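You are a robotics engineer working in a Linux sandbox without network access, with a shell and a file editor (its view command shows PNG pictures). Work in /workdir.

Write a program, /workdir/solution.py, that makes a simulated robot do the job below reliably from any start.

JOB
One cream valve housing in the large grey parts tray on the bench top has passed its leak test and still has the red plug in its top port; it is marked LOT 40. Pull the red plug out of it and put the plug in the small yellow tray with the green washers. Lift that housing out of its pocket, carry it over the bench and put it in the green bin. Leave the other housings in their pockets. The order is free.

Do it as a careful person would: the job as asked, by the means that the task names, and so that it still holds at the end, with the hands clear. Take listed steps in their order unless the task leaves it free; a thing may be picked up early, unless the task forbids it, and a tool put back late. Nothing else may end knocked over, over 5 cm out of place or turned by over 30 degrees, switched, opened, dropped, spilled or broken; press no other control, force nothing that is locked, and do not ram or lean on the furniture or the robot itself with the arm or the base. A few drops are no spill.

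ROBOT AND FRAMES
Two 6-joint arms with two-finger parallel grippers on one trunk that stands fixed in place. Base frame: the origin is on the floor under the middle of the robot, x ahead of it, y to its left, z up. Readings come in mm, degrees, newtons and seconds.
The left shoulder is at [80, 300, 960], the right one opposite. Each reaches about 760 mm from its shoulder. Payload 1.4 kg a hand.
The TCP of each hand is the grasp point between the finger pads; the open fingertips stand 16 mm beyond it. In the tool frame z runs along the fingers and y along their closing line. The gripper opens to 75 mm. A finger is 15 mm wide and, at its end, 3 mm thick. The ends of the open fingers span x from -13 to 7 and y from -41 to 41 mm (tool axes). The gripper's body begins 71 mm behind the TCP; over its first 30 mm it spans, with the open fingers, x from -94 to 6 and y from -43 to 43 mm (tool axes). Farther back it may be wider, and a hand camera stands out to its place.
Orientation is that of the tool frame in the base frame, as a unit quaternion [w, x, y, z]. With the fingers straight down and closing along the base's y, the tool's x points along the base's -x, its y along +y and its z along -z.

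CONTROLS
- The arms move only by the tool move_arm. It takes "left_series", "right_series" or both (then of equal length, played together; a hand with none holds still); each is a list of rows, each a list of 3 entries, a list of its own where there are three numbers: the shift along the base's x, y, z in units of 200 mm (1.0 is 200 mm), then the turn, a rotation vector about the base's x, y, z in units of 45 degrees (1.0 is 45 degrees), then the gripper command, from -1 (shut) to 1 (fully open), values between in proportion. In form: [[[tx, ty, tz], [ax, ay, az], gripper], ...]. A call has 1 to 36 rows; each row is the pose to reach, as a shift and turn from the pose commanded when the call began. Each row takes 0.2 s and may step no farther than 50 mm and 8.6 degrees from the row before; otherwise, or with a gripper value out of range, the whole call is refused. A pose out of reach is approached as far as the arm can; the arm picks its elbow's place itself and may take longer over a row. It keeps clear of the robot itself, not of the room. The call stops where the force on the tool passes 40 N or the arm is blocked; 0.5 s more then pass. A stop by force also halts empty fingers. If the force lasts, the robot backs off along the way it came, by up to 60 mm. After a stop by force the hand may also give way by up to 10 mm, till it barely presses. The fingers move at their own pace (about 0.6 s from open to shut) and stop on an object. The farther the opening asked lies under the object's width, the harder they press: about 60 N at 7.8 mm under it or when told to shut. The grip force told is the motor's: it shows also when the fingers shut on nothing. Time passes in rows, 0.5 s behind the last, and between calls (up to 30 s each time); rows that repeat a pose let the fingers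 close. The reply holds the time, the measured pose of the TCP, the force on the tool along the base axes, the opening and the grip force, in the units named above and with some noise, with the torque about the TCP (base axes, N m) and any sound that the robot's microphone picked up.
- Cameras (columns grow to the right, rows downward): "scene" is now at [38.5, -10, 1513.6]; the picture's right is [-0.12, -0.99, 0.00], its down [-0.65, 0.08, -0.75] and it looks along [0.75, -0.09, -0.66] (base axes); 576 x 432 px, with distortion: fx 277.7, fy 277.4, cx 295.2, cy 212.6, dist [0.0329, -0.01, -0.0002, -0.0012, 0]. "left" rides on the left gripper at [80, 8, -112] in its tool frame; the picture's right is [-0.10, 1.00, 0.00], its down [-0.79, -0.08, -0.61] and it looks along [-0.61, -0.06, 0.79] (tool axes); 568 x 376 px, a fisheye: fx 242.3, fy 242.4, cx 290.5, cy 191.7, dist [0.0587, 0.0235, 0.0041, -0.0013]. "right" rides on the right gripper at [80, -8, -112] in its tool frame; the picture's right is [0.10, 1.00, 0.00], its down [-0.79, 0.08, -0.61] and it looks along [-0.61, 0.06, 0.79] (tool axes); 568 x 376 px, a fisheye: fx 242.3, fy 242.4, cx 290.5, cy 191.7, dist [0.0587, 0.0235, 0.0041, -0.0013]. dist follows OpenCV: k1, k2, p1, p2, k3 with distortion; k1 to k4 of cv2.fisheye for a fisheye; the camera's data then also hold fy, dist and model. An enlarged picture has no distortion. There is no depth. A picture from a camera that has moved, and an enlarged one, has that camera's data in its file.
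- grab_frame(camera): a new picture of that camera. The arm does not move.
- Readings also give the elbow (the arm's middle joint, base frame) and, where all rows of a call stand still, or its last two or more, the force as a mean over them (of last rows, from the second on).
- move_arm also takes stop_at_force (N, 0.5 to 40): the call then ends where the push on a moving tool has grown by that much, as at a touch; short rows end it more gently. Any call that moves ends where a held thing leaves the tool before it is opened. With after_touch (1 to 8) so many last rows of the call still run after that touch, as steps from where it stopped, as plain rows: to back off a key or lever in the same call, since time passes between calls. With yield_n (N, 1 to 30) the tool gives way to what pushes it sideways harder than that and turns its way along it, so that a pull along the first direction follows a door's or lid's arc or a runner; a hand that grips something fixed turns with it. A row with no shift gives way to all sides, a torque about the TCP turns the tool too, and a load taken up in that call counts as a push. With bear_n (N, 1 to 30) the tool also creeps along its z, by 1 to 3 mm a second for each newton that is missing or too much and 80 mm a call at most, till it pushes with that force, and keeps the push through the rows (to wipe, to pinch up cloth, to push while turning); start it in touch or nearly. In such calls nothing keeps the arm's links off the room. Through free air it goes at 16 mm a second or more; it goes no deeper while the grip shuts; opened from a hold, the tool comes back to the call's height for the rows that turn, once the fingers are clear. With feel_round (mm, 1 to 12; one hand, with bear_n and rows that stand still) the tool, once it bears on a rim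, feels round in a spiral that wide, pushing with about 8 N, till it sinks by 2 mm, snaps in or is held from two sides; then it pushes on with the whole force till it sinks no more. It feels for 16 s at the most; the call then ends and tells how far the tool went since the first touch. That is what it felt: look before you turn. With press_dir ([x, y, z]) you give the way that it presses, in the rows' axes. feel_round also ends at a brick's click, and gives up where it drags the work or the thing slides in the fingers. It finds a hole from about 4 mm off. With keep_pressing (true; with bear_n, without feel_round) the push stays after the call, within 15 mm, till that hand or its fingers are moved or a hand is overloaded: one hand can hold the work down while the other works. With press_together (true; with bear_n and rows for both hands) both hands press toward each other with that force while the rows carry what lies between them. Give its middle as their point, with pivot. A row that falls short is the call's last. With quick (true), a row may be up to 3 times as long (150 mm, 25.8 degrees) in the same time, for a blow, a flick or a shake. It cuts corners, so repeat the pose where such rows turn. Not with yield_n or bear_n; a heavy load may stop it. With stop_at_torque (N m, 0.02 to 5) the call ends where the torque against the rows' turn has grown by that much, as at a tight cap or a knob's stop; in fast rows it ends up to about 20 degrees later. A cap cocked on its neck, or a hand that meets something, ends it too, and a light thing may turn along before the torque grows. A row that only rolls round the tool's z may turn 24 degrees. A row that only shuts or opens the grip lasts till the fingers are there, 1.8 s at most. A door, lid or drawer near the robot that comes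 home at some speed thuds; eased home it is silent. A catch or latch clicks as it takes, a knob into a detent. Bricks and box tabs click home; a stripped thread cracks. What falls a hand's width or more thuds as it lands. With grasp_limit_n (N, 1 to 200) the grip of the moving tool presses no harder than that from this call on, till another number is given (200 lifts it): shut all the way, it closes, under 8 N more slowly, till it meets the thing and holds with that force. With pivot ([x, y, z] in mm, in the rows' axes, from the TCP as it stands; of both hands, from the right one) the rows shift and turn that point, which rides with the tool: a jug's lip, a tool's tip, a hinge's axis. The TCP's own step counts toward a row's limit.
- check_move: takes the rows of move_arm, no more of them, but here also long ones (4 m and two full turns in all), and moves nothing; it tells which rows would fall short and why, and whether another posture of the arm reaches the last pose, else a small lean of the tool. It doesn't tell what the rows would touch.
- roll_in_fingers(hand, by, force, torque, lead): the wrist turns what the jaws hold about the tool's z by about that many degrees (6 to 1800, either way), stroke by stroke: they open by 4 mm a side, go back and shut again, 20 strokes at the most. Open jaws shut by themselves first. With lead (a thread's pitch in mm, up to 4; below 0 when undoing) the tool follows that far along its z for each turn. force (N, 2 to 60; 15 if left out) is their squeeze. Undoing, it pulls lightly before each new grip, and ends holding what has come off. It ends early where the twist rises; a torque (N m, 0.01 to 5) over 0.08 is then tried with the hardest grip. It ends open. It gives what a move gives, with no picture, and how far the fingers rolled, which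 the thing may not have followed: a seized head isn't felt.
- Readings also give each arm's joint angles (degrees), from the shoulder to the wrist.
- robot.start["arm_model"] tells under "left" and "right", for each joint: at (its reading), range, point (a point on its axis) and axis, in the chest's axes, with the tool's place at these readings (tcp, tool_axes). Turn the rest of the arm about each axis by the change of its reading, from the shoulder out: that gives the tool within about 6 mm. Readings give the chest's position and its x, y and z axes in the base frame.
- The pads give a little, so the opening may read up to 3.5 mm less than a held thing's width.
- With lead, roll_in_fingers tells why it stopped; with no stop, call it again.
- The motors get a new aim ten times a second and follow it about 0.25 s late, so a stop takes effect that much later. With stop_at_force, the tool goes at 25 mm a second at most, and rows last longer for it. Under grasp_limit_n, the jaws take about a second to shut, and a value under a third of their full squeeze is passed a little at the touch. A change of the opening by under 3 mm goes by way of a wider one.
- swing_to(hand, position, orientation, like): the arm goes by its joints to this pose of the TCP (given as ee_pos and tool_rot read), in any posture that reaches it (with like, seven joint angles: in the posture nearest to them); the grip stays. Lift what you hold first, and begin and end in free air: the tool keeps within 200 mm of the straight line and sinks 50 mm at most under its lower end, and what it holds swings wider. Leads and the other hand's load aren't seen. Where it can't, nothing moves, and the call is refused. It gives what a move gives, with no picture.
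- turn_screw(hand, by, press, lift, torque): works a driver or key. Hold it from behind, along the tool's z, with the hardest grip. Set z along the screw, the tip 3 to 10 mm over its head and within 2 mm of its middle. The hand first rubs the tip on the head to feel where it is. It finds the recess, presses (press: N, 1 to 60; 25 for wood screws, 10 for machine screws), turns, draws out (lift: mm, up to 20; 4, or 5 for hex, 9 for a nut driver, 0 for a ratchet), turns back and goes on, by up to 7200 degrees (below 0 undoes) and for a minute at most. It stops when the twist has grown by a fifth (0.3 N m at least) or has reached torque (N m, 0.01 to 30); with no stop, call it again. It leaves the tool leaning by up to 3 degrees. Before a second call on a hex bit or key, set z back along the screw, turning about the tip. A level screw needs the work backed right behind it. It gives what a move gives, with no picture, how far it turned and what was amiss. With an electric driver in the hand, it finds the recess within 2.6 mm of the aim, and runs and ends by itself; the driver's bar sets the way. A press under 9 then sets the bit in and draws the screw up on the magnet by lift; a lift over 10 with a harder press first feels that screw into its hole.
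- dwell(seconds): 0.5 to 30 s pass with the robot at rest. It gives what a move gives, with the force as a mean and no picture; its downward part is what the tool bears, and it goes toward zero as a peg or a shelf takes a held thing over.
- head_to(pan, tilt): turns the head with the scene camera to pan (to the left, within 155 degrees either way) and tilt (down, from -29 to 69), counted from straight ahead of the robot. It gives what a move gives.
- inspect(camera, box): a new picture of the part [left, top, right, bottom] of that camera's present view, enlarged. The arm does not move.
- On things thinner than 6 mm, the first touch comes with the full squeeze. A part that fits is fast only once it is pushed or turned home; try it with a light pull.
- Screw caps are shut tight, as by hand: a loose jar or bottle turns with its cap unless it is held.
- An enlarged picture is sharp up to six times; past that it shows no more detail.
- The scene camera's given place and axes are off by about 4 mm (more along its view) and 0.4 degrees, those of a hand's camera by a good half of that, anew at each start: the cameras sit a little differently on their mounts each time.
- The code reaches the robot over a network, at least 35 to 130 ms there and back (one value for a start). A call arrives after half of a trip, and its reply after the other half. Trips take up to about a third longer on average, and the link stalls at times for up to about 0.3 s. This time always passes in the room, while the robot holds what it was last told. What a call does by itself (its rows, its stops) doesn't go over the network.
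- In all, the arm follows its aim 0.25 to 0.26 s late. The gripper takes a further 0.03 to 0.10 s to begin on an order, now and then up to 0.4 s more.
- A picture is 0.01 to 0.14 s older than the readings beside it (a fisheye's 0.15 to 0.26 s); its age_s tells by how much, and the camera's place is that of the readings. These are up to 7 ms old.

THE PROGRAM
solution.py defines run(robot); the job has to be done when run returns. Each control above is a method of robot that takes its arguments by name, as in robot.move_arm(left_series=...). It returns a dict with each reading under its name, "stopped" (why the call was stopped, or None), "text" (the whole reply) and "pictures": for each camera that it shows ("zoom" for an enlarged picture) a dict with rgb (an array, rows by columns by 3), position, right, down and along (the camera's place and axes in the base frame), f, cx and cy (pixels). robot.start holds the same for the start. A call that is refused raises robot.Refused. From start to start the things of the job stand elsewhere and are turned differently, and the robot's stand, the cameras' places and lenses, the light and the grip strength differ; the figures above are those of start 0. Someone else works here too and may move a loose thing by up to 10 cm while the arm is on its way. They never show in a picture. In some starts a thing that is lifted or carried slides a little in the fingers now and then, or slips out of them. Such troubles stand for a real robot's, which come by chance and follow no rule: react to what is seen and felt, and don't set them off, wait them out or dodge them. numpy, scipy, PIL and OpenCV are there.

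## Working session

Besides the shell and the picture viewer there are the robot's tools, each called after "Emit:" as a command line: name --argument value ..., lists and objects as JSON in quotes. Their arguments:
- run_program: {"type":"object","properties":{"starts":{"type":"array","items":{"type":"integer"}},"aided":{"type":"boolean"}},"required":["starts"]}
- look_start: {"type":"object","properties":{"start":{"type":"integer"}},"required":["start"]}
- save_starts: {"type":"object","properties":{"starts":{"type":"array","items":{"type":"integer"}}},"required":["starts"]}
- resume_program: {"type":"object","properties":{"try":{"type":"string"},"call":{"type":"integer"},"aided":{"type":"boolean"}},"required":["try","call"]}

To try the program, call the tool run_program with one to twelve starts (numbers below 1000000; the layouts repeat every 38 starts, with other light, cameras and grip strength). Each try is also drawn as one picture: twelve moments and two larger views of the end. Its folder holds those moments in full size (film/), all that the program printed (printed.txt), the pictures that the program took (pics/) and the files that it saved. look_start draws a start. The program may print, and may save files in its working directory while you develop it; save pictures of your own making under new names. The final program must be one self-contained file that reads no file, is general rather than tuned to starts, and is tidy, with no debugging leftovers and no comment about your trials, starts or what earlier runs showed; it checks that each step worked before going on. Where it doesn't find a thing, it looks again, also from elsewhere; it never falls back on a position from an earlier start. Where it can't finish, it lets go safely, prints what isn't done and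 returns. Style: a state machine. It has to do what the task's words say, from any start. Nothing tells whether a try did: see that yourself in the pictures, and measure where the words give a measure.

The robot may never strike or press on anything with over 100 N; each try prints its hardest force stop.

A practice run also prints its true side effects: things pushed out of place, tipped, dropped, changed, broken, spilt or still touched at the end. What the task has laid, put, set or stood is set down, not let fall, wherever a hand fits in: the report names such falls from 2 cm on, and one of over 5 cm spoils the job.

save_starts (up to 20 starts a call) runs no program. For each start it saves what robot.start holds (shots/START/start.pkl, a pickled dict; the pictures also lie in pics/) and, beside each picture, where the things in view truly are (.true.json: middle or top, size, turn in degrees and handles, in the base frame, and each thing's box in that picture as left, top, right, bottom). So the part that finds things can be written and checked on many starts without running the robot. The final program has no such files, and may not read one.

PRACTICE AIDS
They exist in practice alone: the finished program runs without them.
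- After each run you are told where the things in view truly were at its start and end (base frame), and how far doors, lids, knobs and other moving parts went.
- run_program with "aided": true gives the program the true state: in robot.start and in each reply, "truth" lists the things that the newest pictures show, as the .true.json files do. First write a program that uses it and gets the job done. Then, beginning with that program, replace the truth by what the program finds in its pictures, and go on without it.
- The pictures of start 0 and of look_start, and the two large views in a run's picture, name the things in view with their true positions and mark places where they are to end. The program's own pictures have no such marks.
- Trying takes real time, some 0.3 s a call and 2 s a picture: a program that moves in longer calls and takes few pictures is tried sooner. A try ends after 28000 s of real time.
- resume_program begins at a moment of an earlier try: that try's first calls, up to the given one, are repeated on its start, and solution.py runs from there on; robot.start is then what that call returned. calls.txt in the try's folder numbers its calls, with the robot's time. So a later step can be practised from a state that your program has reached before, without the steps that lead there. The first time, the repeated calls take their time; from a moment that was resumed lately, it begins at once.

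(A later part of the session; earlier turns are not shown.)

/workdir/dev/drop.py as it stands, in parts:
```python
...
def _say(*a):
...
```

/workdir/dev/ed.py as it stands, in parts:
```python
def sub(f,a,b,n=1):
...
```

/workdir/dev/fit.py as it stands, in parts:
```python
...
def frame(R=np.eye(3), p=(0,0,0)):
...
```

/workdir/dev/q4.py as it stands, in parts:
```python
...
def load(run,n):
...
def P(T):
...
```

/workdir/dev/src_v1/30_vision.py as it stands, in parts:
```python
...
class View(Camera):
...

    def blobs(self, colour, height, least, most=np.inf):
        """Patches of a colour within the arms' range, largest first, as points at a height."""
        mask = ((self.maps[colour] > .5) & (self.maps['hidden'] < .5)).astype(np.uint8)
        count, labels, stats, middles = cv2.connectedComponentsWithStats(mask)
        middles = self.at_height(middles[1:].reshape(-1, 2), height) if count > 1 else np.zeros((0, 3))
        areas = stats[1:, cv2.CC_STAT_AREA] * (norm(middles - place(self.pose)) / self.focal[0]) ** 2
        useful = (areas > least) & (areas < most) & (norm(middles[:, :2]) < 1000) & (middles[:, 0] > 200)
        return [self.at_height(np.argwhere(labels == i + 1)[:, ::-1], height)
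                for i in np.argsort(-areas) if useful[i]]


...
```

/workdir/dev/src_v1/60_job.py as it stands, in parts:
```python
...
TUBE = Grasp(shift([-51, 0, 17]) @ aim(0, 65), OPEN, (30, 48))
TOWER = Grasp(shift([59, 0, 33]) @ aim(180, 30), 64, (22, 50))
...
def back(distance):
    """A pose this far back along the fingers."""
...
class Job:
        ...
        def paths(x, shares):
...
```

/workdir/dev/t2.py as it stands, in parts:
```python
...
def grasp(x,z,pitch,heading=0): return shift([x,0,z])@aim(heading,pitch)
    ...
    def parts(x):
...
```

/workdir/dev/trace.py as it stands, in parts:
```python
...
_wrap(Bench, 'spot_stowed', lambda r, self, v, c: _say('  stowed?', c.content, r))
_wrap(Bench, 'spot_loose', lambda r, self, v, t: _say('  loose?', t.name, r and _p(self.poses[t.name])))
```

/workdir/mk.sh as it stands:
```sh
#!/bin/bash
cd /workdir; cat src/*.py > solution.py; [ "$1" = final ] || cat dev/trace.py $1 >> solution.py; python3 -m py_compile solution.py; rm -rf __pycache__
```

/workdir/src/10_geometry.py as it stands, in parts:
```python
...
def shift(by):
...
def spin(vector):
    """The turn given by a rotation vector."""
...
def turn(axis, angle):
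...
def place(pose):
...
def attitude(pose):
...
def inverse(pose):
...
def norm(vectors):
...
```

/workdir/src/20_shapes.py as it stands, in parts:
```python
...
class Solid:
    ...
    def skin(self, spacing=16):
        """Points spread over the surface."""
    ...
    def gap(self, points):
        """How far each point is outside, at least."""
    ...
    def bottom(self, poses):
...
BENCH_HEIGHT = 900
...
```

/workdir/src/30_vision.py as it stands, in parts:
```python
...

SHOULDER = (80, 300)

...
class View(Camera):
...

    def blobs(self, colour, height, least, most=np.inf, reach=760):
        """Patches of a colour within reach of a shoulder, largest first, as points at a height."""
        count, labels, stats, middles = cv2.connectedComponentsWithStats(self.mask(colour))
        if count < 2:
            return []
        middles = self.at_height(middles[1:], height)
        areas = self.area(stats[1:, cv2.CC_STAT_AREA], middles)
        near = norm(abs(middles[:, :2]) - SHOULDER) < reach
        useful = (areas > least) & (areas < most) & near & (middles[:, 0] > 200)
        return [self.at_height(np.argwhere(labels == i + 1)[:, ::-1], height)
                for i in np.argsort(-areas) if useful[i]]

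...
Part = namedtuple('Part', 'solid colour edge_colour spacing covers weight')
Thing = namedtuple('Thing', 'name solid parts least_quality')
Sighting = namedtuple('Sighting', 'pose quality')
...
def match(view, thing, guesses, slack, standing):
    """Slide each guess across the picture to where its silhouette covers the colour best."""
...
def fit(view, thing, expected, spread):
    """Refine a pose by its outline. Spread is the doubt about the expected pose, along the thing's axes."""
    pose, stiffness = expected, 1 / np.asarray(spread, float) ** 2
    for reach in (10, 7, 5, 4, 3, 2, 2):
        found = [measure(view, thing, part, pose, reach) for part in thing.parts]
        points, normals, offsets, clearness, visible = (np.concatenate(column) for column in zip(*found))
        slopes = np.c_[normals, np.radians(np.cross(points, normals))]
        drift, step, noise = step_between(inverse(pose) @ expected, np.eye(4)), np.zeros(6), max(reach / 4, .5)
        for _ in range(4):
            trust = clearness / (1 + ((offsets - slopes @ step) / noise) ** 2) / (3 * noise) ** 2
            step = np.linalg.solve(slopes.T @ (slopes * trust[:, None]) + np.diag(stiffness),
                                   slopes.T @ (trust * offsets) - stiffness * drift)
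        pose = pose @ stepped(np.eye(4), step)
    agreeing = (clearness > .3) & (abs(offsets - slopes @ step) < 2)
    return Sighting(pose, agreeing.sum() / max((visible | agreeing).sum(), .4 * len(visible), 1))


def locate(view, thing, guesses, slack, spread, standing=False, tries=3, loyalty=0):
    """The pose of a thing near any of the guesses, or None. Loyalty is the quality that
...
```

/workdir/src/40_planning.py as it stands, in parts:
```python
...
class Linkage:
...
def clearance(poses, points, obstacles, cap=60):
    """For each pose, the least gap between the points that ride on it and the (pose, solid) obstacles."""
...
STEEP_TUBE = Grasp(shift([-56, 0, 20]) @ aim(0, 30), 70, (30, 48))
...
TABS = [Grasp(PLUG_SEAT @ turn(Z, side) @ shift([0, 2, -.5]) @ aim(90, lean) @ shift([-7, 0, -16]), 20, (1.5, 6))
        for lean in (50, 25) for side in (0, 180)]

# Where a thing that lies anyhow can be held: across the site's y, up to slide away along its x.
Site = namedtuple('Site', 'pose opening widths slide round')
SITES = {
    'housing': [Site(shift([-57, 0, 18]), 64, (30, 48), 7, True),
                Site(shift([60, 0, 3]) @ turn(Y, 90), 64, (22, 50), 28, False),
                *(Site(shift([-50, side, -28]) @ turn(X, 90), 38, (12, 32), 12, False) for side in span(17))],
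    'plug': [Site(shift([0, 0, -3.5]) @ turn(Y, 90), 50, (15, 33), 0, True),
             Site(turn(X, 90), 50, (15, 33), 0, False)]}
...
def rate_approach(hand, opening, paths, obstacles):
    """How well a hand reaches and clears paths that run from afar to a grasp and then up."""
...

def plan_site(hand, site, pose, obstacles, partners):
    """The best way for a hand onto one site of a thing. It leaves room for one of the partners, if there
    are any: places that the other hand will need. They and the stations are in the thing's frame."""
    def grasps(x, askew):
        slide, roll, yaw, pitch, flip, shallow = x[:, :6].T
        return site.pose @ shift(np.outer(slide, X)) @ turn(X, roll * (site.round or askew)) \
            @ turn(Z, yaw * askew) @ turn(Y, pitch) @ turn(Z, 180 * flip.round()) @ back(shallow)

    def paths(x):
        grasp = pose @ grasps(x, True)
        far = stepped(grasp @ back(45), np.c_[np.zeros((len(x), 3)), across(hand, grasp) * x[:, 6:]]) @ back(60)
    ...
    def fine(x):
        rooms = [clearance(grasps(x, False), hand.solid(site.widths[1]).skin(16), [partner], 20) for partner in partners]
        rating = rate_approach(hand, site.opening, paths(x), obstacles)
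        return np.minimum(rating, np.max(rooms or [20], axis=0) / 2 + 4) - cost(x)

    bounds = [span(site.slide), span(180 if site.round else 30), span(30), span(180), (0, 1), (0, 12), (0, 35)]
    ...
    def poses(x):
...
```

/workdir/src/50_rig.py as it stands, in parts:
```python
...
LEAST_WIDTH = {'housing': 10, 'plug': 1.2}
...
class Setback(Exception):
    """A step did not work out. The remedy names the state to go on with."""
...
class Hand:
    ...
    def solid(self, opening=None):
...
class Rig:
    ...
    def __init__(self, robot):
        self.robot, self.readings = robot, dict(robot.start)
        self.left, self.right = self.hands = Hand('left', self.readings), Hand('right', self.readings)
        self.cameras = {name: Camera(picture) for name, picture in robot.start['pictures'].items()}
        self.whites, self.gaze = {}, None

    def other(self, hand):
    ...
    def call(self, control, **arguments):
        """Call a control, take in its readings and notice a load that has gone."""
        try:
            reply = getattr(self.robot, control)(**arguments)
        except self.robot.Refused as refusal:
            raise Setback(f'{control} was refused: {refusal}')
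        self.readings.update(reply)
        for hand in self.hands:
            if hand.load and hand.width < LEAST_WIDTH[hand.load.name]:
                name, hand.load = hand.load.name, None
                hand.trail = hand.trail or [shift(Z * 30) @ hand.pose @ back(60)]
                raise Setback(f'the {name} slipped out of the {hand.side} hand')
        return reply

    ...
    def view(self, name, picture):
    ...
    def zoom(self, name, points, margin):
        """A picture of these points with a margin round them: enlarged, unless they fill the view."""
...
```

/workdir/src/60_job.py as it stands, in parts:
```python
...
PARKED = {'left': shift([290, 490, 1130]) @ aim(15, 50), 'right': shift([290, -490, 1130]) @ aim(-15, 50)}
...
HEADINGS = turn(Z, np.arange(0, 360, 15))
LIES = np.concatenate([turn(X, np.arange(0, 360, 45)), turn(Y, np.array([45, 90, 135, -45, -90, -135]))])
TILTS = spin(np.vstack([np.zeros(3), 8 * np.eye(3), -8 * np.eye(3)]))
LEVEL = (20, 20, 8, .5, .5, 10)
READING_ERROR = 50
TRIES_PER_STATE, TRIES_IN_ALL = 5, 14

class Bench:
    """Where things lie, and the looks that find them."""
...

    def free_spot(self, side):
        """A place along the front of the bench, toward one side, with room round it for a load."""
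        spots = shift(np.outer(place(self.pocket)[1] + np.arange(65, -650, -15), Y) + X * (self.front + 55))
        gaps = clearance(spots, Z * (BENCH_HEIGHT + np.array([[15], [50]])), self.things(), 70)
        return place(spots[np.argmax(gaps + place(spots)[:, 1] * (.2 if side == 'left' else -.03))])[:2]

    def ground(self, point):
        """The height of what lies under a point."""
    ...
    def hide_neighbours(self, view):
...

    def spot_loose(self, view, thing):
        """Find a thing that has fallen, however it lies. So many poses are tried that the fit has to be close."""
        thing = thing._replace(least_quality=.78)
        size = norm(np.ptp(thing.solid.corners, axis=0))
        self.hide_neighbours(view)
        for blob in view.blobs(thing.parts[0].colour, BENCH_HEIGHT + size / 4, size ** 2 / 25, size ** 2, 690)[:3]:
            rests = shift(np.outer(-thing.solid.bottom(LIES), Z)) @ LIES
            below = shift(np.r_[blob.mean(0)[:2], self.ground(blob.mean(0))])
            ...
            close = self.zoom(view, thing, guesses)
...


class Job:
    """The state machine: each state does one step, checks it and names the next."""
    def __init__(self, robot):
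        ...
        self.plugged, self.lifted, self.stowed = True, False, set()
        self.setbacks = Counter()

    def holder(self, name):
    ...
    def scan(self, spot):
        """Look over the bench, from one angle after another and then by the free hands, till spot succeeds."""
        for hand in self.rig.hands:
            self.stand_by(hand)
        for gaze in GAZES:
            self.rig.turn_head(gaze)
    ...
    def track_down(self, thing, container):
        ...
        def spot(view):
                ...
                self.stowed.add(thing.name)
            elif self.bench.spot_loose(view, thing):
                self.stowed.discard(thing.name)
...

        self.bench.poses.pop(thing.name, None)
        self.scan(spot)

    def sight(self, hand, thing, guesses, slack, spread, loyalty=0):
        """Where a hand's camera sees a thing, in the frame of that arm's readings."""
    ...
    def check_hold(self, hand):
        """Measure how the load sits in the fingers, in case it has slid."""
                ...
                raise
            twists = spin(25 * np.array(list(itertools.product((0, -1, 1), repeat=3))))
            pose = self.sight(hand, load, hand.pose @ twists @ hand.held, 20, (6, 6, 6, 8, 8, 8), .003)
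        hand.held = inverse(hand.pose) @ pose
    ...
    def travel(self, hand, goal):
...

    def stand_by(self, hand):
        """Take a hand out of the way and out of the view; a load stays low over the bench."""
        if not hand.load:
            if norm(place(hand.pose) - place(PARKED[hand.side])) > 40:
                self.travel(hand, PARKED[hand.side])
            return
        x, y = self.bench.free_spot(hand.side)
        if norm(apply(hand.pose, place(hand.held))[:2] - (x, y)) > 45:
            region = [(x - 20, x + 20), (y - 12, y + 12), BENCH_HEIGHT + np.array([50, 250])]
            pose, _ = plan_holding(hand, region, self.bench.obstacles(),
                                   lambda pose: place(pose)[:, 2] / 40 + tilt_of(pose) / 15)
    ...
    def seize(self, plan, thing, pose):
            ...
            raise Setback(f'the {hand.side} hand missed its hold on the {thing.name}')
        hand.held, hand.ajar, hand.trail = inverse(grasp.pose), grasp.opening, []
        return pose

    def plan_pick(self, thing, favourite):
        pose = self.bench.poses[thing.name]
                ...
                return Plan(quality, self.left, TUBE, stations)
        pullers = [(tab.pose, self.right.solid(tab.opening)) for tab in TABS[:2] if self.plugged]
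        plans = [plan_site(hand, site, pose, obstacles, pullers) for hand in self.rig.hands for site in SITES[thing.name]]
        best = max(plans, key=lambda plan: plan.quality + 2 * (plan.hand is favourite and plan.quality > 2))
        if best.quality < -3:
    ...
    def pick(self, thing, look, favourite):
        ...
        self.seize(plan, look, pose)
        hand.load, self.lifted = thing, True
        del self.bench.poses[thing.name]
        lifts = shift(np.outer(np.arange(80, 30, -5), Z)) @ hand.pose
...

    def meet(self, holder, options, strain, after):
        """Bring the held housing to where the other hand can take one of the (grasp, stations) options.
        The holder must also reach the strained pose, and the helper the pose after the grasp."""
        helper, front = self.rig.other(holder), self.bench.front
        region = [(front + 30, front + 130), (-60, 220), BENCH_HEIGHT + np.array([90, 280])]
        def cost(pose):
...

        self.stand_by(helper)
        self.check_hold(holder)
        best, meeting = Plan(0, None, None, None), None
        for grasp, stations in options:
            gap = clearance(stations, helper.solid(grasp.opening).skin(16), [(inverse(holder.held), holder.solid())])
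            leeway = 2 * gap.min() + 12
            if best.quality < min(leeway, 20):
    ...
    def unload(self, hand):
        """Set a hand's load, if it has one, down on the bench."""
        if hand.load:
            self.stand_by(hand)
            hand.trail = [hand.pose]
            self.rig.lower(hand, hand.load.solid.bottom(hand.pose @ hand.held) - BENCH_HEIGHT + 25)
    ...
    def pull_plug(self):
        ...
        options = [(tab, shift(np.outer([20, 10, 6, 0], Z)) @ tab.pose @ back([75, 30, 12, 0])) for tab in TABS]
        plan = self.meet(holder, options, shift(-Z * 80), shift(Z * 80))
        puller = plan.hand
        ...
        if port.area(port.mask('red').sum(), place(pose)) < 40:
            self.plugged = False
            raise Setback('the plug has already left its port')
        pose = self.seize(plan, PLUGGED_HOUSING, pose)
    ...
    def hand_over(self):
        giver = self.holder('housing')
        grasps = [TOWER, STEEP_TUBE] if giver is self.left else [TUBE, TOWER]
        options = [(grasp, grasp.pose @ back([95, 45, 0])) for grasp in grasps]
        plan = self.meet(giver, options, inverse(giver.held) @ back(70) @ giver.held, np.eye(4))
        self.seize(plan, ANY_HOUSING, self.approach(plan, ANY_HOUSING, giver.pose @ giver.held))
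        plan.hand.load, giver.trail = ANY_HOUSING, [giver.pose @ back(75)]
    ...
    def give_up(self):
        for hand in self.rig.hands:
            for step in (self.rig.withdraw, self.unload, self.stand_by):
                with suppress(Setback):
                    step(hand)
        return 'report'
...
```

View /workdir/pics/sheet.png

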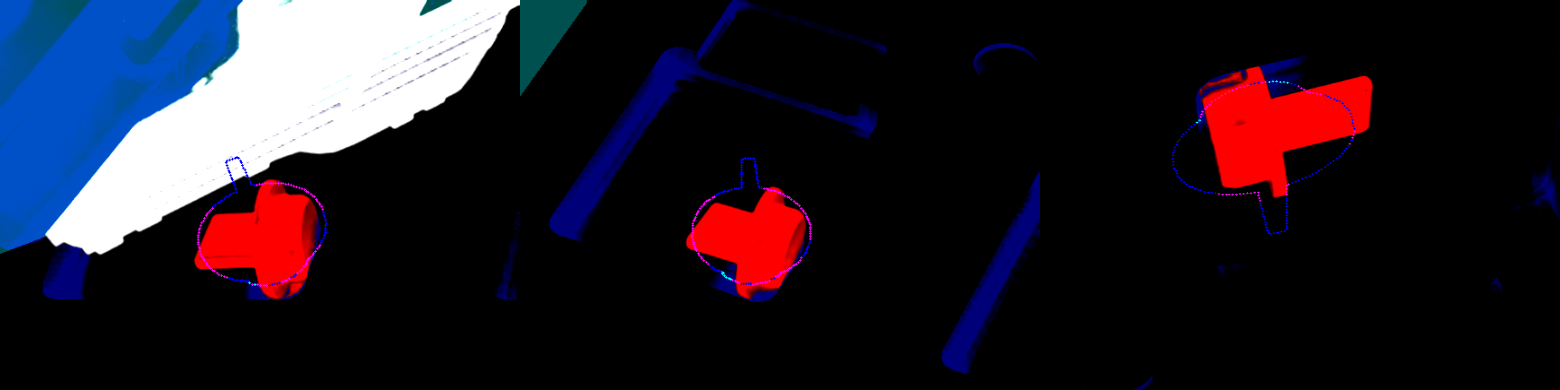

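```bash
cd /workdir && cat dev/ed.py && cat dev/mkdrop.py | head -20 && cat > /tmp/e1.py <<'EOF'
exec(open('/workdir/dev/ed.py').read())
sub(V,"Thing = namedtuple('Thing', 'name solid parts least_quality')","Thing = namedtuple('Thing', 'name solid parts least_quality least_visible', defaults=[.4])")
sub(V,"max((visible | agreeing).sum(), .4 * len(visible), 1)","max((visible | agreeing).sum(), thing.least_visible * len(visible), 1)")
s=open(J).read()
a=s.index("    def spot_loose("); b=s.index("class Job:")
s=s[:a]+'''    def rest(self, solid, lies, eye, point):
        """Poses of a solid that lies on the bench in these ways, in line with the eye and a point."""
        heights = self.ground(point) - solid.bottom(lies)
        return shift(eye + np.multiply.outer((heights - eye[2]) / (point - eye)[2], point - eye)) @ lies

    def spot_loose(self, view, thing, last_seen):
        """Find a thing that has fallen, however it lies. So many poses are tried that the fit has to be close."""
        size, eye = norm(np.ptp(thing.solid.corners, axis=0)), place(view.pose)
        self.hide_neighbours(view)
        blobs = view.blobs(thing.parts[0].colour, BENCH_HEIGHT + size / 4, size ** 2 / 25, size ** 2)
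        near = sorted((norm((blob.mean(0) - last_seen)[:2]), *blob.mean(0)) for blob in blobs)
        for _, *middle in [entry for entry in near if entry[0] < FARTHEST_FALL][:3]:
            guesses = self.rest(thing.solid, LIES, eye, np.array(middle))
            close = self.zoom(view, thing, guesses)
            self.hide_neighbours(close)
            guesses = match(close, thing, guesses, size / 4, True)[:120]
            pose = locate(close, thing._replace(least_quality=.5), guesses, size / 8, [10] * 6, standing=True, tries=12)
            if pose is not None:
                strict = thing._replace(least_quality=.72, least_visible=.7)
                pose = locate(close, strict, pose @ spin(12 * TWISTS), size / 8, [10] * 6, tries=10)
            if pose is not None:
                self.poses[thing.name] = self.rest(thing.solid, attitude(pose), eye, place(pose))
                return True


'''+s[b:]
open(J,'w').write(s)
sub(J,"LIES = np.concatenate([turn(X, np.arange(0, 360, 45)), turn(Y, np.array([45, 90, 135, -45, -90, -135]))])\n",
"""LIES = np.concatenate([HEADINGS @ turn(axis, angle) for axis, angles in (
    (X, range(0, 360, 45)), (Y, (45, 90, 135, -45, -90, -135))) for angle in angles])
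TWISTS = np.array(list(itertools.product((0, -1, 1), repeat=3)))
""")
sub(J,"""            twists = spin(25 * np.array(list(itertools.product((0, -1, 1), repeat=3))))
            pose = self.sight(hand, load, hand.pose @ twists @ hand.held,""","""            pose = self.sight(hand, load, hand.pose @ spin(25 * TWISTS) @ hand.held,""")
sub(J,"READING_ERROR = 50\n","READING_ERROR, FARTHEST_FALL = 50, 350\n")
sub(J,"elif self.bench.spot_loose(view, thing):","elif self.bench.spot_loose(view, thing, last_seen):")
sub(J,"""        self.bench.poses.pop(thing.name, None)
""","""        last_seen = self.rig.last_held.get(thing.name, place(self.bench.pocket))
        self.bench.poses.pop(thing.name, None)
""")
sub(R,"self.whites, self.gaze = {}, None","self.whites, self.gaze, self.last_held = {}, None, {}")
sub(R,"""        for hand in self.hands:
            if hand.load and hand.width < LEAST_WIDTH[hand.load.name]:
""","""        for hand in (hand for hand in self.hands if hand.load):
            self.last_held[hand.load.name] = place(hand.pose @ hand.held)
            if hand.width < LEAST_WIDTH[hand.load.name]:
""")
sub(V,"def blobs(self, colour, height, least, most=np.inf, reach=760):","def blobs(self, colour, height, least, most=np.inf):")
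sub(V,"SHOULDER) < reach","SHOULDER) < REACH")
sub(V,"SHOULDER = (80, 300)","SHOULDER, REACH = (80, 300), 760")
EOF
python3 /tmp/e1.py && cat > dev/q13.py <<'EOF'
__name__='x'
exec(open('/workdir/dev/q4.py').read())
for f in ('50_rig','60_job'): exec(open(f'/workdir/src/{f}.py').read())
import warnings; warnings.simplefilter('ignore')
ims=[]
for run,n in (('024_start34',77),('024_start34',81),('024_start34',93),('024_start34',162),('024_start34',100),('024_start34',181),('024_start1',76),('024_start8',124),('024_start8',155),('024_start8',167),('024_start7',112),('024_start35',111),('024_start8',123),('024_start8',136),('024_start8',130),('024_start8',135)):
    try: d,v,th=load(run,n)
    except Exception as e: continue
    b=Bench(None); b.zoom=lambda *a:v; g=np.reshape(d['guesses'],(-1,4,4))[0]
    z=place(g)[2]+th.solid.bottom(attitude(g)); b.ground=lambda p:z
    t=time.process_time()
    r=b.spot_loose(v,th,place(g)); tr=d['truth'][0] if d['truth'] else None
    print(run,n,r and P(b.poses[th.name]),tr and (tr['centre'],tr['yaw'],tr['tilt']),round(time.process_time()-t,1))
EOF
python3 dev/q13.py
```

```text
def sub(f,a,b,n=1):
    f='/workdir/'+f; s=open(f).read(); assert s.count(a)==n,(f,a,s.count(a)); open(f,'w').write(s.replace(a,b))
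G,S,V,P,R,J=('src/'+n+'.py' for n in '10_geometry 20_shapes 30_vision 40_planning 50_rig 60_job'.split())
# usage: mkdrop.py layout:state:hand:event:nth ...   -> dev/drop.py
import sys
exec(open('/workdir/dev/p0.py').read())
plan={}
for a in sys.argv[1:]:
    n,state,hand,event,nth=a.split(':'); plan.setdefault(tuple(LAY[int(n)%38]['green parts bin'][0]['centre'][:2]),[]).append([state,hand,event,int(nth)])
open('/workdir/dev/drop.py','w').write(f'''

# ---- DEV: deliberate drops, to practise the recovery
_PLAN = {plan!r}
_say0 = _say
def _say(*a):
    if a[0] == 'STATE': _S['state'], _S['count'] = a[1], Counter()
    _say0(*a)
_init = Rig.__init__
def _init2(self, robot):
    _init(self, robot)
    b = [x for x in robot.start['truth'] if x['name'] == 'green parts bin'][0]['centre'][:2]
    _S['drops'] = min(_PLAN.items(), key=lambda kv: norm(np.subtract(kv[0], b)))[1]
Rig.__init__ = _init2
024_start34 77 [514,242,936][-178,72,88] ([529.0, 249.0, 922.0], 3.0, 90) 0.7
024_start34 81 [512,243,937][-168,11,76] ([529.0, 249.0, 922.0], 3.0, 90) 0.7
024_start34 93 [515,243,936][-180,73,87] ([529.0, 249.0, 922.0], 3.0, 90) 0.7
024_start34 162 [513,243,937][176,73,82] ([529.0, 249.0, 922.0], 3.0, 90) 0.6
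024_start34 100 None ([529.0, 249.0, 922.0], 3.0, 90) 0.8
024_start34 181 [524,236,936][-177,76,88] ([529.0, 249.0, 922.0], 3.0, 90) 0.8
024_start1 76 [541,111,913][23,0,0] ([539.0, 113.0, 913.0], 23.0, 0) 0.6
024_start8 124 [620,11,932][8,9,-91] ([606.0, 12.0, 933.0], 7.0, 92) 1.0
024_start8 155 [613,5,932][8,10,-95] ([606.0, 12.0, 933.0], 7.0, 92) 1.1
024_start8 167 [619,6,933][5,10,-91] ([606.0, 12.0, 933.0], 7.0, 92) 1.0
024_start7 112 [507,253,976][-43,-5,-7] ([515.0, 258.0, 970.0], -44.0, 10) 1.1
024_start35 111 None None 2.2
024_start8 123 None None 2.1
024_start8 136 None None 3.2
024_start8 130 None None 1.1
024_start8 135 None None 2.1
```

```bash
cd /workdir && cat > /tmp/e2.py <<'EOF'
exec(open('/workdir/dev/ed.py').read())
sub(P,'''def plan_site(hand, site, pose, obstacles, partners):
    """The best way for a hand onto one site of a thing. It leaves room for one of the partners, if there
    are any: places that the other hand will need. They and the stations are in the thing's frame."""''',
'''def plan_site(hand, site, pose, obstacles, needs):
    """The best way for a hand onto one site of a thing. It leaves the other hand room for each need,
    which is a choice of (pose, solid) places. These and the stations are in the thing's frame."""''')
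sub(P,'''        rooms = [clearance(grasps(x, False), hand.solid(site.widths[1]).skin(16), [partner], 20) for partner in partners]
        rating = rate_approach(hand, site.opening, paths(x), obstacles)
        return np.minimum(rating, np.max(rooms or [20], axis=0) / 2 + 4) - cost(x)
''','''        held, skin = grasps(x, False), hand.solid(site.widths[1]).skin(16)
        rooms = [np.max([clearance(held, skin, [choice], 20) for choice in need], axis=0) for need in needs]
        ratings = [np.maximum(room / 2 + 4, 1) for room in rooms]
        return np.min([rate_approach(hand, site.opening, paths(x), obstacles), *ratings], axis=0) - cost(x)
''')
sub(P,"""# Where a thing that lies anyhow""","""TAKEOVERS = {'left': [TUBE, TOWER], 'right': [TOWER, STEEP_TUBE]}

# Where a thing that lies anyhow""")
sub(P,"""for side in (0, 180)]

TAKEOVERS""","""for side in (0, 180)]
TAKEOVERS""")
sub(J,"""        pullers = [(tab.pose, self.right.solid(tab.opening)) for tab in TABS[:2] if self.plugged]
        plans = [plan_site(hand, site, pose, obstacles, pullers) for hand in self.rig.hands for site in SITES[thing.name]]
""","""        plans = [plan_site(hand, site, pose, obstacles, self.needs(hand, thing))
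                 for hand in self.rig.hands for site in SITES[thing.name]]
""")
sub(J,"""    def plan_pick(self""",'''    def needs(self, hand, thing):
        """The places that the other hand will need once this one holds the thing."""
        choices = [TABS[:2]] * self.plugged + [TAKEOVERS['right']] * (thing.name == 'housing' and hand is self.left)
        return [[(grasp.pose, self.rig.other(hand).solid(grasp.opening)) for grasp in grasps] for grasps in choices]

    def plan_pick(self''')
sub(J,"""        grasps = [TOWER, STEEP_TUBE] if giver is self.left else [TUBE, TOWER]
        options = [(grasp, grasp.pose @ back([95, 45, 0])) for grasp in grasps]
        plan = self.meet(giver, options, inverse(giver.held) @ back(70) @ giver.held, np.eye(4))
""","""        options = [(grasp, grasp.pose @ back([95, 45, 0])) for grasp in TAKEOVERS[self.rig.other(giver).side]]
        plan = self.meet(giver, options, 0, inverse(giver.held) @ back(70) @ giver.held, np.eye(4))
""")
sub(J,"self.meet(holder, options, shift(-Z * 80), shift(Z * 80))","self.meet(holder, options, 6, shift(-Z * 80), shift(Z * 80))")
sub(J,'''    def meet(self, holder, options, strain, after):
        """Bring the held housing to where the other hand can take one of the (grasp, stations) options.
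        The holder must also reach the strained pose, and the helper the pose after the grasp."""
''','''    def meet(self, holder, options, overlap, strain, after):
        """Bring the held housing to where the other hand can take one of the (grasp, stations) options.
        The rough shapes of the hands may overlap that much. The holder must also reach the strained
        pose, and the helper the pose after the grasp."""
''')
sub(J,"leeway = 2 * gap.min() + 12","leeway = 2 * (gap.min() + overlap)")
sub(J,"""        self.stand_by(helper)
        self.check_hold(holder)
""","""        self.stand_by(helper)
        self.check_hold(holder)
        self.meetings += 1
        if self.meetings > MEETINGS_PER_HOLD:
            raise Setback('the hands get nowhere with this hold', 'put_down')
""")
sub(J,"""        hand.held, hand.ajar, hand.trail = inverse(grasp.pose), grasp.opening, []
""","""        hand.held, hand.ajar, hand.trail = inverse(grasp.pose), grasp.opening, []
""")
sub(J,"        hand.load, self.lifted = thing, True\n","        hand.load, self.lifted, self.meetings = thing, True, 0\n")
sub(J,"""        self.plugged = False
        puller.load""","""        self.plugged, self.meetings = False, 0
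        puller.load""")
sub(J,"        self.setbacks = Counter()\n","        self.setbacks, self.meetings = Counter(), 0\n")
sub(J,"TRIES_PER_STATE, TRIES_IN_ALL = 5, 14","MEETINGS_PER_HOLD, TRIES_PER_STATE, TRIES_IN_ALL = 3, 6, 16")
sub(J,'''    def free_spot(self, side):
        """A place along the front of the bench, toward one side, with room round it for a load."""''','''    def free_spot(self, y, pull):
        """A place along the front of the bench with room round it for a load, drawn toward y."""''')
sub(J,"np.argmax(gaps + place(spots)[:, 1] * (.2 if side == 'left' else -.03))","np.argmax(gaps - pull * abs(place(spots)[:, 1] - y))")
sub(J,'''    def stand_by(self, hand):
        """Take a hand out of the way and out of the view; a load stays low over the bench."""
        if not hand.load:
            if norm(place(hand.pose) - place(PARKED[hand.side])) > 40:
                self.travel(hand, PARKED[hand.side])
            return
        x, y = self.bench.free_spot(hand.side)
''','''    def stand_by(self, hand):
        """Take a hand out of the way and out of the view; a load stays over the bench."""
        if hand.load:
            self.hover(hand, *self.bench.free_spot(*ASIDE[hand.side]))
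        elif norm(place(hand.pose) - place(PARKED[hand.side])) > 40:
            self.travel(hand, PARKED[hand.side])

    def hover(self, hand, x, y):
        """Hold the load low and upright over a place."""
''')
sub(J,"GAZES = ","ASIDE, BETWEEN_HANDS = {'left': (1000, .2), 'right': (-1000, .03)}, (0, .15)\nGAZES = ")
sub(J,'''        """Set a hand's load, if it has one, down on the bench."""
        if hand.load:
            self.stand_by(hand)
''','''        """Set a hand's load, if it has one, down on the bench, where both hands can get at it."""
        if hand.load:
            self.stand_by(self.rig.other(hand))
            self.hover(hand, *self.bench.free_spot(*BETWEEN_HANDS))
''')
sub(J,"""        for hand in self.rig.hands:
            for step in (self.rig.withdraw, self.unload, self.stand_by):
                with""","""        for step in (self.rig.withdraw, self.unload, self.stand_by):
            for hand in self.rig.hands:
                with""")
EOF
python3 /tmp/e2.py && python3 dev/mkdrop.py 8:stow_housing:right:mid:1 35:stow_plug:left:after:1 36:pull_plug:left:mid:1 37:pull_plug:left:after:1 5:pull_plug:left:mid:1 2:pull_plug:left:after:1 4:pull_plug:left:mid:1 6:pull_plug:left:after:1 && ./mk.sh dev/drop.py && grep -n "def give_up" -A8 src/60_job.py
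```

```text
479:    def give_up(self):
480-        for step in (self.rig.withdraw, self.unload, self.stand_by):
481-            for hand in self.rig.hands:
482-                with suppress(Setback):
483-                    step(hand)
484-        return 'report'
485-
486-    def report(self):
487-        left_over = [text for text, pending in (
```

```bash
cd /workdir && cat > /tmp/e3.py <<'EOF'
exec(open('/workdir/dev/ed.py').read())
sub(J,"""            self.stand_by(self.rig.other(hand))
            self.hover(""","""            self.hover(""")
sub(J,"for step in (self.rig.withdraw, self.unload, self.stand_by):","for step in (self.rig.withdraw, self.stand_by, self.unload, self.stand_by):")
sub('dev/trace.py',"lambda r, self, v, t: _say('  loose?'","lambda r, self, v, t, n: _say('  loose?'")
EOF
python3 /tmp/e3.py && ./mk.sh dev/drop.py
```

```text
(no output)
```

Emit:
run_program --starts '[8,35,36,37,5,2,4,6]' --aided true

```text
start 8: the program ran to its end; ended at 302 s after 337 calls; force stops 0; side effects: none; picture: runs/025_start8/film.png
truly, at the start (base frame, mm): valve housing middle [526.0, 213.0, 960.0], turned 0.0 degrees; red port plug middle [521.0, 213.0, 993.0], turned 0.0 degrees; yellow small parts tray middle [485.0, 24.0, 912.0], turned -62.0 degrees; green parts bin middle [553.0, -236.0, 962.0], turned 160.0 degrees; valve housing middle [526.0, 423.0, 960.0], turned 0.0 degrees; parts tray middle [575.0, 370.0, 911.0], turned 90.0 degrees; fibre sealing washer middle [478.0, -12.0, 905.0], turned -62.0 degrees; fibre sealing washer middle [451.0, 45.0, 905.0], turned -62.0 degrees; fibre sealing washer middle [455.0, 43.0, 908.0], turned -62.0 degrees; top spares drawer middle [567.0, -313.0, 762.0], slid to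 0.0 (shut 0.0, open 400.0); fibre sealing washer middle [490.0, 60.0, 905.0], turned -62.0 degrees; fibre sealing washer middle [476.0, 24.0, 905.0], turned -62.0 degrees; valve housing middle [526.0, 528.0, 960.0], turned 0.0 degrees; fibre sealing washer middle [514.0, 5.0, 908.0], turned -62.0 degrees; top tool drawer middle [567.0, 132.0, 762.0], slid to 0.0 (shut 0.0, open 400.0); second spares drawer middle [561.0, -313.0, 589.0], slid to 0.0 (shut 0.0, open 400.0)
truly, at the end (base frame, mm): valve housing middle [854.0, 40.0, 925.0], turned -85.0 degrees; red port plug middle [476.0, 26.0, 920.0], turned -71.0 degrees; yellow small parts tray middle [476.0, 23.0, 912.0], turned -61.0 degrees; green parts bin middle [553.0, -236.0, 962.0], turned 160.0 degrees; valve housing middle [526.0, 528.0, 960.0], turned 0.0 degrees; valve housing middle [525.0, 423.0, 960.0], turned 0.0 degrees; parts tray middle [574.0, 370.0, 911.0], turned 90.0 degrees
truly, parts that move: top spares drawer slides from 0 (shut) to 400 (open) mm: 0 at the start, 0 to 0 on the way, 0 at the end; top tool drawer slides from 0 (shut) to 400 (open) mm: 0 at the start, 0 to 0 on the way, 0 at the end; second spares drawer slides from 0 (shut) to 400 (open) mm: 0 at the start, 0 to 0 on the way, 0 at the end; second tool drawer slides from 0 (shut) to 400 (open) mm: 0 at the start, 0 to 0 on the way, 0 at the end
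stow_housing: the housing slipped out of the right hand
pick_housing: no hand can get at the housing
pick_housing: no hand can get at the housing
pick_housing: no hand can get at the housing
pick_housing: no hand can get at the housing
pick_housing: no hand can get at the housing
pick_housing: no hand can get at the housing
Not done: the housing was not seen in the green bin

start 35: the program ran to its end; ended at 204 s after 188 calls; force stops 0; side effects: none; picture: runs/025_start35/film.png
truly, at the start (base frame, mm): valve housing middle [526.0, 163.0, 960.0], turned 0.0 degrees; red port plug middle [521.0, 163.0, 993.0], turned 0.0 degrees; yellow small parts tray middle [489.0, -151.0, 912.0], turned -36.0 degrees; green parts bin middle [512.0, -323.0, 962.0], turned 86.0 degrees; valve housing middle [526.0, 373.0, 960.0], turned 0.0 degrees; valve housing middle [526.0, 478.0, 960.0], turned 0.0 degrees; parts tray middle [575.0, 320.0, 911.0], turned 90.0 degrees; fibre sealing washer middle [499.0, -187.0, 905.0], turned -36.0 degrees; fibre sealing washer middle [453.0, -147.0, 908.0], turned -36.0 degrees; fibre sealing washer middle [481.0, -155.0, 905.0], turned -36.0 degrees; top tool drawer middle [567.0, 82.0, 762.0], slid to 0.0 (shut 0.0, open 400.0); fibre sealing washer middle [523.0, -155.0, 908.0], turned -36.0 degrees; top spares drawer middle [567.0, -363.0, 762.0], slid to 0.0 (shut 0.0, open 400.0); fibre sealing washer middle [477.0, -116.0, 905.0], turned -36.0 degrees
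truly, at the end (base frame, mm): valve housing middle [530.0, -318.0, 955.0], turned 178.0 degrees; red port plug middle [482.0, -144.0, 920.0], turned -84.0 degrees; yellow small parts tray middle [489.0, -151.0, 912.0], turned -36.0 degrees; green parts bin middle [512.0, -323.0, 962.0], turned 86.0 degrees; valve housing middle [526.0, 478.0, 960.0], turned 0.0 degrees; valve housing middle [525.0, 373.0, 960.0], turned 0.0 degrees; parts tray middle [574.0, 320.0, 911.0], turned 90.0 degrees; fibre sealing washer middle [499.0, -187.0, 905.0], turned -36.0 degrees; fibre sealing washer middle [453.0, -147.0, 908.0], turned -36.0 degrees; fibre sealing washer middle [450.0, -147.0, 905.0], turned -36.0 degrees; fibre sealing washer middle [481.0, -155.0, 905.0], turned -36.0 degrees
truly, parts that move: top tool drawer slides from 0 (shut) to 400 (open) mm: 0 at the start, 0 to 0 on the way, 0 at the end; top spares drawer slides from 0 (shut) to 400 (open) mm: 0 at the start, 0 to 0 on the way, 0 at the end; second tool drawer slides from 0 (shut) to 400 (open) mm: 0 at the start, 0 to 0 on the way, 0 at the end; parts scale tare button slides from 0 (shut) to 2 (open) mm: -0 at the start, -0 to -0 on the way, -0 at the end
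stow_plug: the housing slipped out of the left hand
Done: plug in the tray, housing in the bin

start 36: the program ran to its end; ended at 272 s after 266 calls; force stops 0; side effects: none; picture: runs/025_start36/film.png
truly, at the start (base frame, mm): valve housing middle [576.0, 163.0, 960.0], turned 0.0 degrees; red port plug middle [571.0, 163.0, 993.0], turned 0.0 degrees; yellow small parts tray middle [567.0, -35.0, 912.0], turned 112.0 degrees; green parts bin middle [564.0, -266.0, 962.0], turned -14.0 degrees; valve housing middle [576.0, 373.0, 960.0], turned 0.0 degrees; parts tray middle [625.0, 320.0, 911.0], turned 90.0 degrees; valve housing middle [576.0, 478.0, 960.0], turned 0.0 degrees; top tool drawer middle [617.0, 82.0, 762.0], slid to 0.0 (shut 0.0, open 400.0); top spares drawer middle [617.0, -363.0, 762.0], slid to 0.0 (shut 0.0, open 400.0); fibre sealing washer middle [537.0, -12.0, 905.0], turned 112.0 degrees; fibre sealing washer middle [559.0, -71.0, 905.0], turned 112.0 degrees; fibre sealing washer middle [540.0, -14.0, 908.0], turned 112.0 degrees; fibre sealing washer middle [577.0, 1.0, 905.0], turned 112.0 degrees; fibre sealing washer middle [595.0, -57.0, 908.0], turned 112.0 degrees; fibre sealing washer middle [576.0, -36.0, 905.0], turned 112.0 degrees; second tool drawer middle [611.0, 82.0, 589.0], slid to 0.0 (shut 0.0, open 400.0)
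truly, at the end (base frame, mm): valve housing middle [572.0, -266.0, 955.0], turned -115.0 degrees; red port plug middle [566.0, -30.0, 920.0], turned -65.0 degrees; yellow small parts tray middle [567.0, -35.0, 912.0], turned 112.0 degrees; green parts bin middle [563.0, -276.0, 962.0], turned -15.0 degrees; valve housing middle [576.0, 478.0, 960.0], turned 0.0 degrees; valve housing middle [575.0, 373.0, 960.0], turned 0.0 degrees; parts tray middle [625.0, 320.0, 911.0], turned 90.0 degrees
truly, parts that move: top tool drawer slides from 0 (shut) to 400 (open) mm: 0 at the start, 0 to 0 on the way, 0 at the end; top spares drawer slides from 0 (shut) to 400 (open) mm: 0 at the start, 0 to 0 on the way, 0 at the end; second tool drawer slides from 0 (shut) to 400 (open) mm: 0 at the start, 0 to 0 on the way, 0 at the end; second spares drawer slides from 0 (shut) to 400 (open) mm: 0 at the start, 0 to 0 on the way, 0 at the end; parts scale tare button slides from 0 (shut) to 2 (open) mm: -0 at the start, -0 to -0 on the way, -0 at the end
pull_plug: the housing slipped out of the left hand
stow_plug: the right hand is held back
stow_plug: the right hand is held back
stow_housing: the right camera does not find the bin
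stow_housing: the right camera does not find the bin
Done: plug in the tray, housing in the bin

start 37: the program ran to its end; ended at 196 s after 185 calls; force stops 0; side effects: none; picture: runs/025_start37/film.png
truly, at the start (base frame, mm): valve housing middle [526.0, 163.0, 960.0], turned 0.0 degrees; red port plug middle [521.0, 163.0, 993.0], turned 0.0 degrees; yellow small parts tray middle [478.0, -12.0, 912.0], turned 85.0 degrees; green parts bin middle [560.0, -231.0, 962.0], turned -170.0 degrees; valve housing middle [526.0, 373.0, 960.0], turned 0.0 degrees; parts tray middle [575.0, 320.0, 911.0], turned 90.0 degrees; top spares drawer middle [567.0, -363.0, 762.0], slid to 0.0 (shut 0.0, open 400.0); valve housing middle [526.0, 478.0, 960.0], turned 0.0 degrees; fibre sealing washer middle [455.0, -40.0, 905.0], turned 85.0 degrees; fibre sealing washer middle [493.0, -44.0, 908.0], turned 85.0 degrees; fibre sealing washer middle [463.0, 19.0, 908.0], turned 85.0 degrees; fibre sealing washer middle [486.0, -17.0, 905.0], turned 85.0 degrees; fibre sealing washer middle [503.0, 15.0, 905.0], turned 85.0 degrees; top tool drawer middle [567.0, 82.0, 762.0], slid to 0.0 (shut 0.0, open 400.0); second spares drawer middle [561.0, -363.0, 589.0], slid to 0.0 (shut 0.0, open 400.0); rubber stamp middle [700.0, -385.0, 939.0], turned -90.0 degrees
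truly, at the end (base frame, mm): valve housing middle [583.0, -209.0, 955.0], turned -95.0 degrees; red port plug middle [469.0, -12.0, 919.0], turned -66.0 degrees; yellow small parts tray middle [478.0, -12.0, 912.0], turned 85.0 degrees; green parts bin middle [560.0, -231.0, 962.0], turned -170.0 degrees; valve housing middle [526.0, 478.0, 960.0], turned 0.0 degrees; valve housing middle [526.0, 373.0, 960.0], turned 0.0 degrees; parts tray middle [575.0, 320.0, 911.0], turned 90.0 degrees
truly, parts that move: top spares drawer slides from 0 (shut) to 400 (open) mm: 0 at the start, 0 to 0 on the way, 0 at the end; top tool drawer slides from 0 (shut) to 400 (open) mm: 0 at the start, 0 to 0 on the way, 0 at the end; second spares drawer slides from 0 (shut) to 400 (open) mm: 0 at the start, 0 to 0 on the way, 0 at the end; second tool drawer slides from 0 (shut) to 400 (open) mm: 0 at the start, 0 to 0 on the way, 0 at the end; parts scale tare button slides from 0 (shut) to 2 (open) mm: -0 at the start, -0 to -0 on the way, -0 at the end
pull_plug: the housing slipped out of the left hand
Done: plug in the tray, housing in the bin

start 5: the program ran to its end; ended at 198 s after 183 calls; force stops 0; side effects: none; picture: runs/025_start5/film.png
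truly, at the start (base frame, mm): valve housing middle [576.0, 213.0, 960.0], turned 0.0 degrees; red port plug middle [571.0, 213.0, 993.0], turned 0.0 degrees; yellow small parts tray middle [618.0, -16.0, 912.0], turned -93.0 degrees; green parts bin middle [566.0, -257.0, 962.0], turned -176.0 degrees; valve housing middle [576.0, 423.0, 960.0], turned 0.0 degrees; parts tray middle [625.0, 370.0, 911.0], turned 90.0 degrees; valve housing middle [576.0, 528.0, 960.0], turned 0.0 degrees; top tool drawer middle [617.0, 132.0, 762.0], slid to 0.0 (shut 0.0, open 400.0); top spares drawer middle [617.0, -313.0, 762.0], slid to 0.0 (shut 0.0, open 400.0); fibre sealing washer middle [602.0, 16.0, 908.0], turned -93.0 degrees; fibre sealing washer middle [641.0, 13.0, 905.0], turned -93.0 degrees; fibre sealing washer middle [610.0, -12.0, 905.0], turned -93.0 degrees; second tool drawer middle [611.0, 132.0, 589.0], slid to 0.0 (shut 0.0, open 400.0); fibre sealing washer middle [633.0, -47.0, 908.0], turned -93.0 degrees; second spares drawer middle [611.0, -313.0, 589.0], slid to 0.0 (shut 0.0, open 400.0)
truly, at the end (base frame, mm): valve housing middle [601.0, -243.0, 955.0], turned -93.0 degrees; red port plug middle [623.0, -2.0, 920.0], turned -97.0 degrees; yellow small parts tray middle [618.0, -16.0, 912.0], turned -93.0 degrees; green parts bin middle [566.0, -257.0, 962.0], turned -177.0 degrees; valve housing middle [576.0, 528.0, 960.0], turned 0.0 degrees; valve housing middle [575.0, 423.0, 960.0], turned 0.0 degrees; parts tray middle [625.0, 370.0, 911.0], turned 90.0 degrees
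truly, parts that move: top tool drawer slides from 0 (shut) to 400 (open) mm: 0 at the start, 0 to 0 on the way, 0 at the end; top spares drawer slides from 0 (shut) to 400 (open) mm: 0 at the start, 0 to 0 on the way, 0 at the end; second tool drawer slides from 0 (shut) to 400 (open) mm: 0 at the start, 0 to 0 on the way, 0 at the end; second spares drawer slides from 0 (shut) to 400 (open) mm: 0 at the start, 0 to 0 on the way, 0 at the end; parts scale tare button slides from 0 (shut) to 2 (open) mm: -0 at the start, -0 to -0 on the way, -0 at the end
pull_plug: the housing slipped out of the left hand
Done: plug in the tray, housing in the bin

start 2: the program ran to its end; ended at 219 s after 203 calls; force stops 0; side effects: none; picture: runs/025_start2/film.png
truly, at the start (base frame, mm): valve housing middle [476.0, 113.0, 960.0], turned 0.0 degrees; red port plug middle [471.0, 113.0, 993.0], turned 0.0 degrees; yellow small parts tray middle [557.0, -93.0, 912.0], turned 92.0 degrees; green parts bin middle [448.0, -339.0, 962.0], turned -140.0 degrees; valve housing middle [476.0, 323.0, 960.0], turned 0.0 degrees; valve housing middle [476.0, 428.0, 960.0], turned 0.0 degrees; parts tray middle [525.0, 270.0, 911.0], turned 90.0 degrees; top spares drawer middle [517.0, -413.0, 762.0], slid to 0.0 (shut 0.0, open 400.0); rubber stamp middle [650.0, -435.0, 939.0], turned -90.0 degrees; top tool drawer middle [517.0, 32.0, 762.0], slid to 0.0 (shut 0.0, open 400.0)
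truly, at the end (base frame, mm): valve housing middle [454.0, -346.0, 956.0], turned 122.0 degrees; red port plug middle [556.0, -95.0, 920.0], turned -89.0 degrees; yellow small parts tray middle [557.0, -93.0, 912.0], turned 92.0 degrees; green parts bin middle [448.0, -339.0, 962.0], turned -140.0 degrees; valve housing middle [476.0, 428.0, 960.0], turned 0.0 degrees; valve housing middle [475.0, 323.0, 960.0], turned 0.0 degrees; parts tray middle [524.0, 270.0, 911.0], turned 90.0 degrees; rubber stamp middle [650.0, -435.0, 939.0], turned -90.0 degrees
truly, parts that move: top spares drawer slides from 0 (shut) to 400 (open) mm: 0 at the start, 0 to 0 on the way, 0 at the end; top tool drawer slides from 0 (shut) to 400 (open) mm: 0 at the start, 0 to 0 on the way, 0 at the end; second tool drawer slides from 0 (shut) to 400 (open) mm: 0 at the start, 0 to 0 on the way, 0 at the end; parts scale tare button slides from 0 (shut) to 2 (open) mm: -0 at the start, -0 to -0 on the way, -0 at the end
pull_plug: the housing slipped out of the left hand
Done: plug in the tray, housing in the bin

start 4: the program ran to its end; ended at 211 s after 205 calls; force stops 0; side effects: none; picture: runs/025_start4/film.png
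truly, at the start (base frame, mm): valve housing middle [526.0, 213.0, 960.0], turned 0.0 degrees; red port plug middle [521.0, 213.0, 993.0], turned 0.0 degrees; yellow small parts tray middle [609.0, 27.0, 912.0], turned -107.0 degrees; green parts bin middle [561.0, -194.0, 962.0], turned 88.0 degrees; valve housing middle [526.0, 423.0, 960.0], turned 0.0 degrees; parts tray middle [575.0, 370.0, 911.0], turned 90.0 degrees; top spares drawer middle [567.0, -313.0, 762.0], slid to 0.0 (shut 0.0, open 400.0); valve housing middle [526.0, 528.0, 960.0], turned 0.0 degrees; top tool drawer middle [567.0, 132.0, 762.0], slid to 0.0 (shut 0.0, open 400.0); fibre sealing washer middle [601.0, 62.0, 908.0], turned -107.0 degrees; second spares drawer middle [561.0, -313.0, 589.0], slid to 0.0 (shut 0.0, open 400.0); rubber stamp middle [700.0, -335.0, 939.0], turned -90.0 degrees; fibre sealing washer middle [603.0, 33.0, 905.0], turned -107.0 degrees; fibre sealing washer middle [638.0, 49.0, 905.0], turned -107.0 degrees; second tool drawer middle [561.0, 132.0, 589.0], slid to 0.0 (shut 0.0, open 400.0); fibre sealing washer middle [616.0, -7.0, 908.0], turned -107.0 degrees
truly, at the end (base frame, mm): valve housing middle [579.0, -192.0, 956.0], turned -179.0 degrees; red port plug middle [603.0, 36.0, 920.0], turned -91.0 degrees; yellow small parts tray middle [609.0, 27.0, 912.0], turned -107.0 degrees; green parts bin middle [561.0, -194.0, 962.0], turned 89.0 degrees; valve housing middle [525.0, 528.0, 960.0], turned 0.0 degrees; valve housing middle [525.0, 423.0, 960.0], turned 0.0 degrees; parts tray middle [574.0, 370.0, 911.0], turned 90.0 degrees
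truly, parts that move: top spares drawer slides from 0 (shut) to 400 (open) mm: 0 at the start, 0 to 0 on the way, 0 at the end; top tool drawer slides from 0 (shut) to 400 (open) mm: 0 at the start, 0 to 0 on the way, 0 at the end; second spares drawer slides from 0 (shut) to 400 (open) mm: 0 at the start, 0 to 0 on the way, 0 at the end; second tool drawer slides from 0 (shut) to 400 (open) mm: 0 at the start, 0 to 0 on the way, 0 at the end; parts scale tare button slides from 0 (shut) to 2 (open) mm: -0 at the start, -0 to -0 on the way, -0 at the end
pull_plug: the housing slipped out of the left hand
Done: plug in the tray, housing in the bin

start 6: the program ran to its end; ended at 296 s after 293 calls; force stops 0; side effects: housing plugged/cap on the floor; valve housing was let fall 4 cm into its place; picture: runs/025_start6/film.png
truly, at the start (base frame, mm): valve housing middle [576.0, 163.0, 960.0], turned 0.0 degrees; red port plug middle [571.0, 163.0, 993.0], turned 0.0 degrees; yellow small parts tray middle [558.0, -61.0, 912.0], turned -81.0 degrees; green parts bin middle [514.0, -285.0, 962.0], turned 176.0 degrees; valve housing middle [576.0, 373.0, 960.0], turned 0.0 degrees; valve housing middle [576.0, 478.0, 960.0], turned 0.0 degrees; parts tray middle [625.0, 320.0, 911.0], turned 90.0 degrees; fibre sealing washer middle [533.0, -31.0, 905.0], turned -81.0 degrees; fibre sealing washer middle [535.0, -33.0, 908.0], turned -81.0 degrees; fibre sealing washer middle [574.0, -28.0, 905.0], turned -81.0 degrees
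truly, at the end (base frame, mm): valve housing middle [521.0, 63.0, 957.0], turned -74.0 degrees; red port plug middle [277.0, 516.0, 13.0], turned -93.0 degrees; yellow small parts tray middle [558.0, -63.0, 912.0], turned -80.0 degrees; green parts bin middle [514.0, -285.0, 962.0], turned 176.0 degrees; valve housing middle [580.0, 477.0, 960.0], turned 2.0 degrees; valve housing middle [583.0, 373.0, 960.0], turned 1.0 degrees; parts tray middle [635.0, 321.0, 911.0], turned 92.0 degrees
truly, parts that move: top tool drawer slides from 0 (shut) to 400 (open) mm: 0 at the start, 0 to 0 on the way, 0 at the end; second tool drawer slides from 0 (shut) to 400 (open) mm: 0 at the start, 0 to 0 on the way, 0 at the end; parts scale tare button slides from 0 (shut) to 2 (open) mm: -0 at the start, -0 to -0 on the way, -0 at the end; top spares drawer slides from 0 (shut) to 400 (open) mm: 0 at the start, 0 to 0 on the way, 0 at the end
pick_housing: the housing slipped out of the left hand
pull_plug: the housing slipped out of the left hand
pull_plug: the right hand is held back
pull_plug: the right hand cannot reach its goal
stow_plug: the right camera does not find the tray
stow_plug: the right camera does not find the tray
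stow_plug: the right camera does not find the tray
stow_plug: the right camera does not find the tray
stow_plug: the right camera does not find the tray
stow_plug: the right camera does not find the tray
Not done: the plug was not seen in the yellow tray; the housing was not seen in the green bin
```

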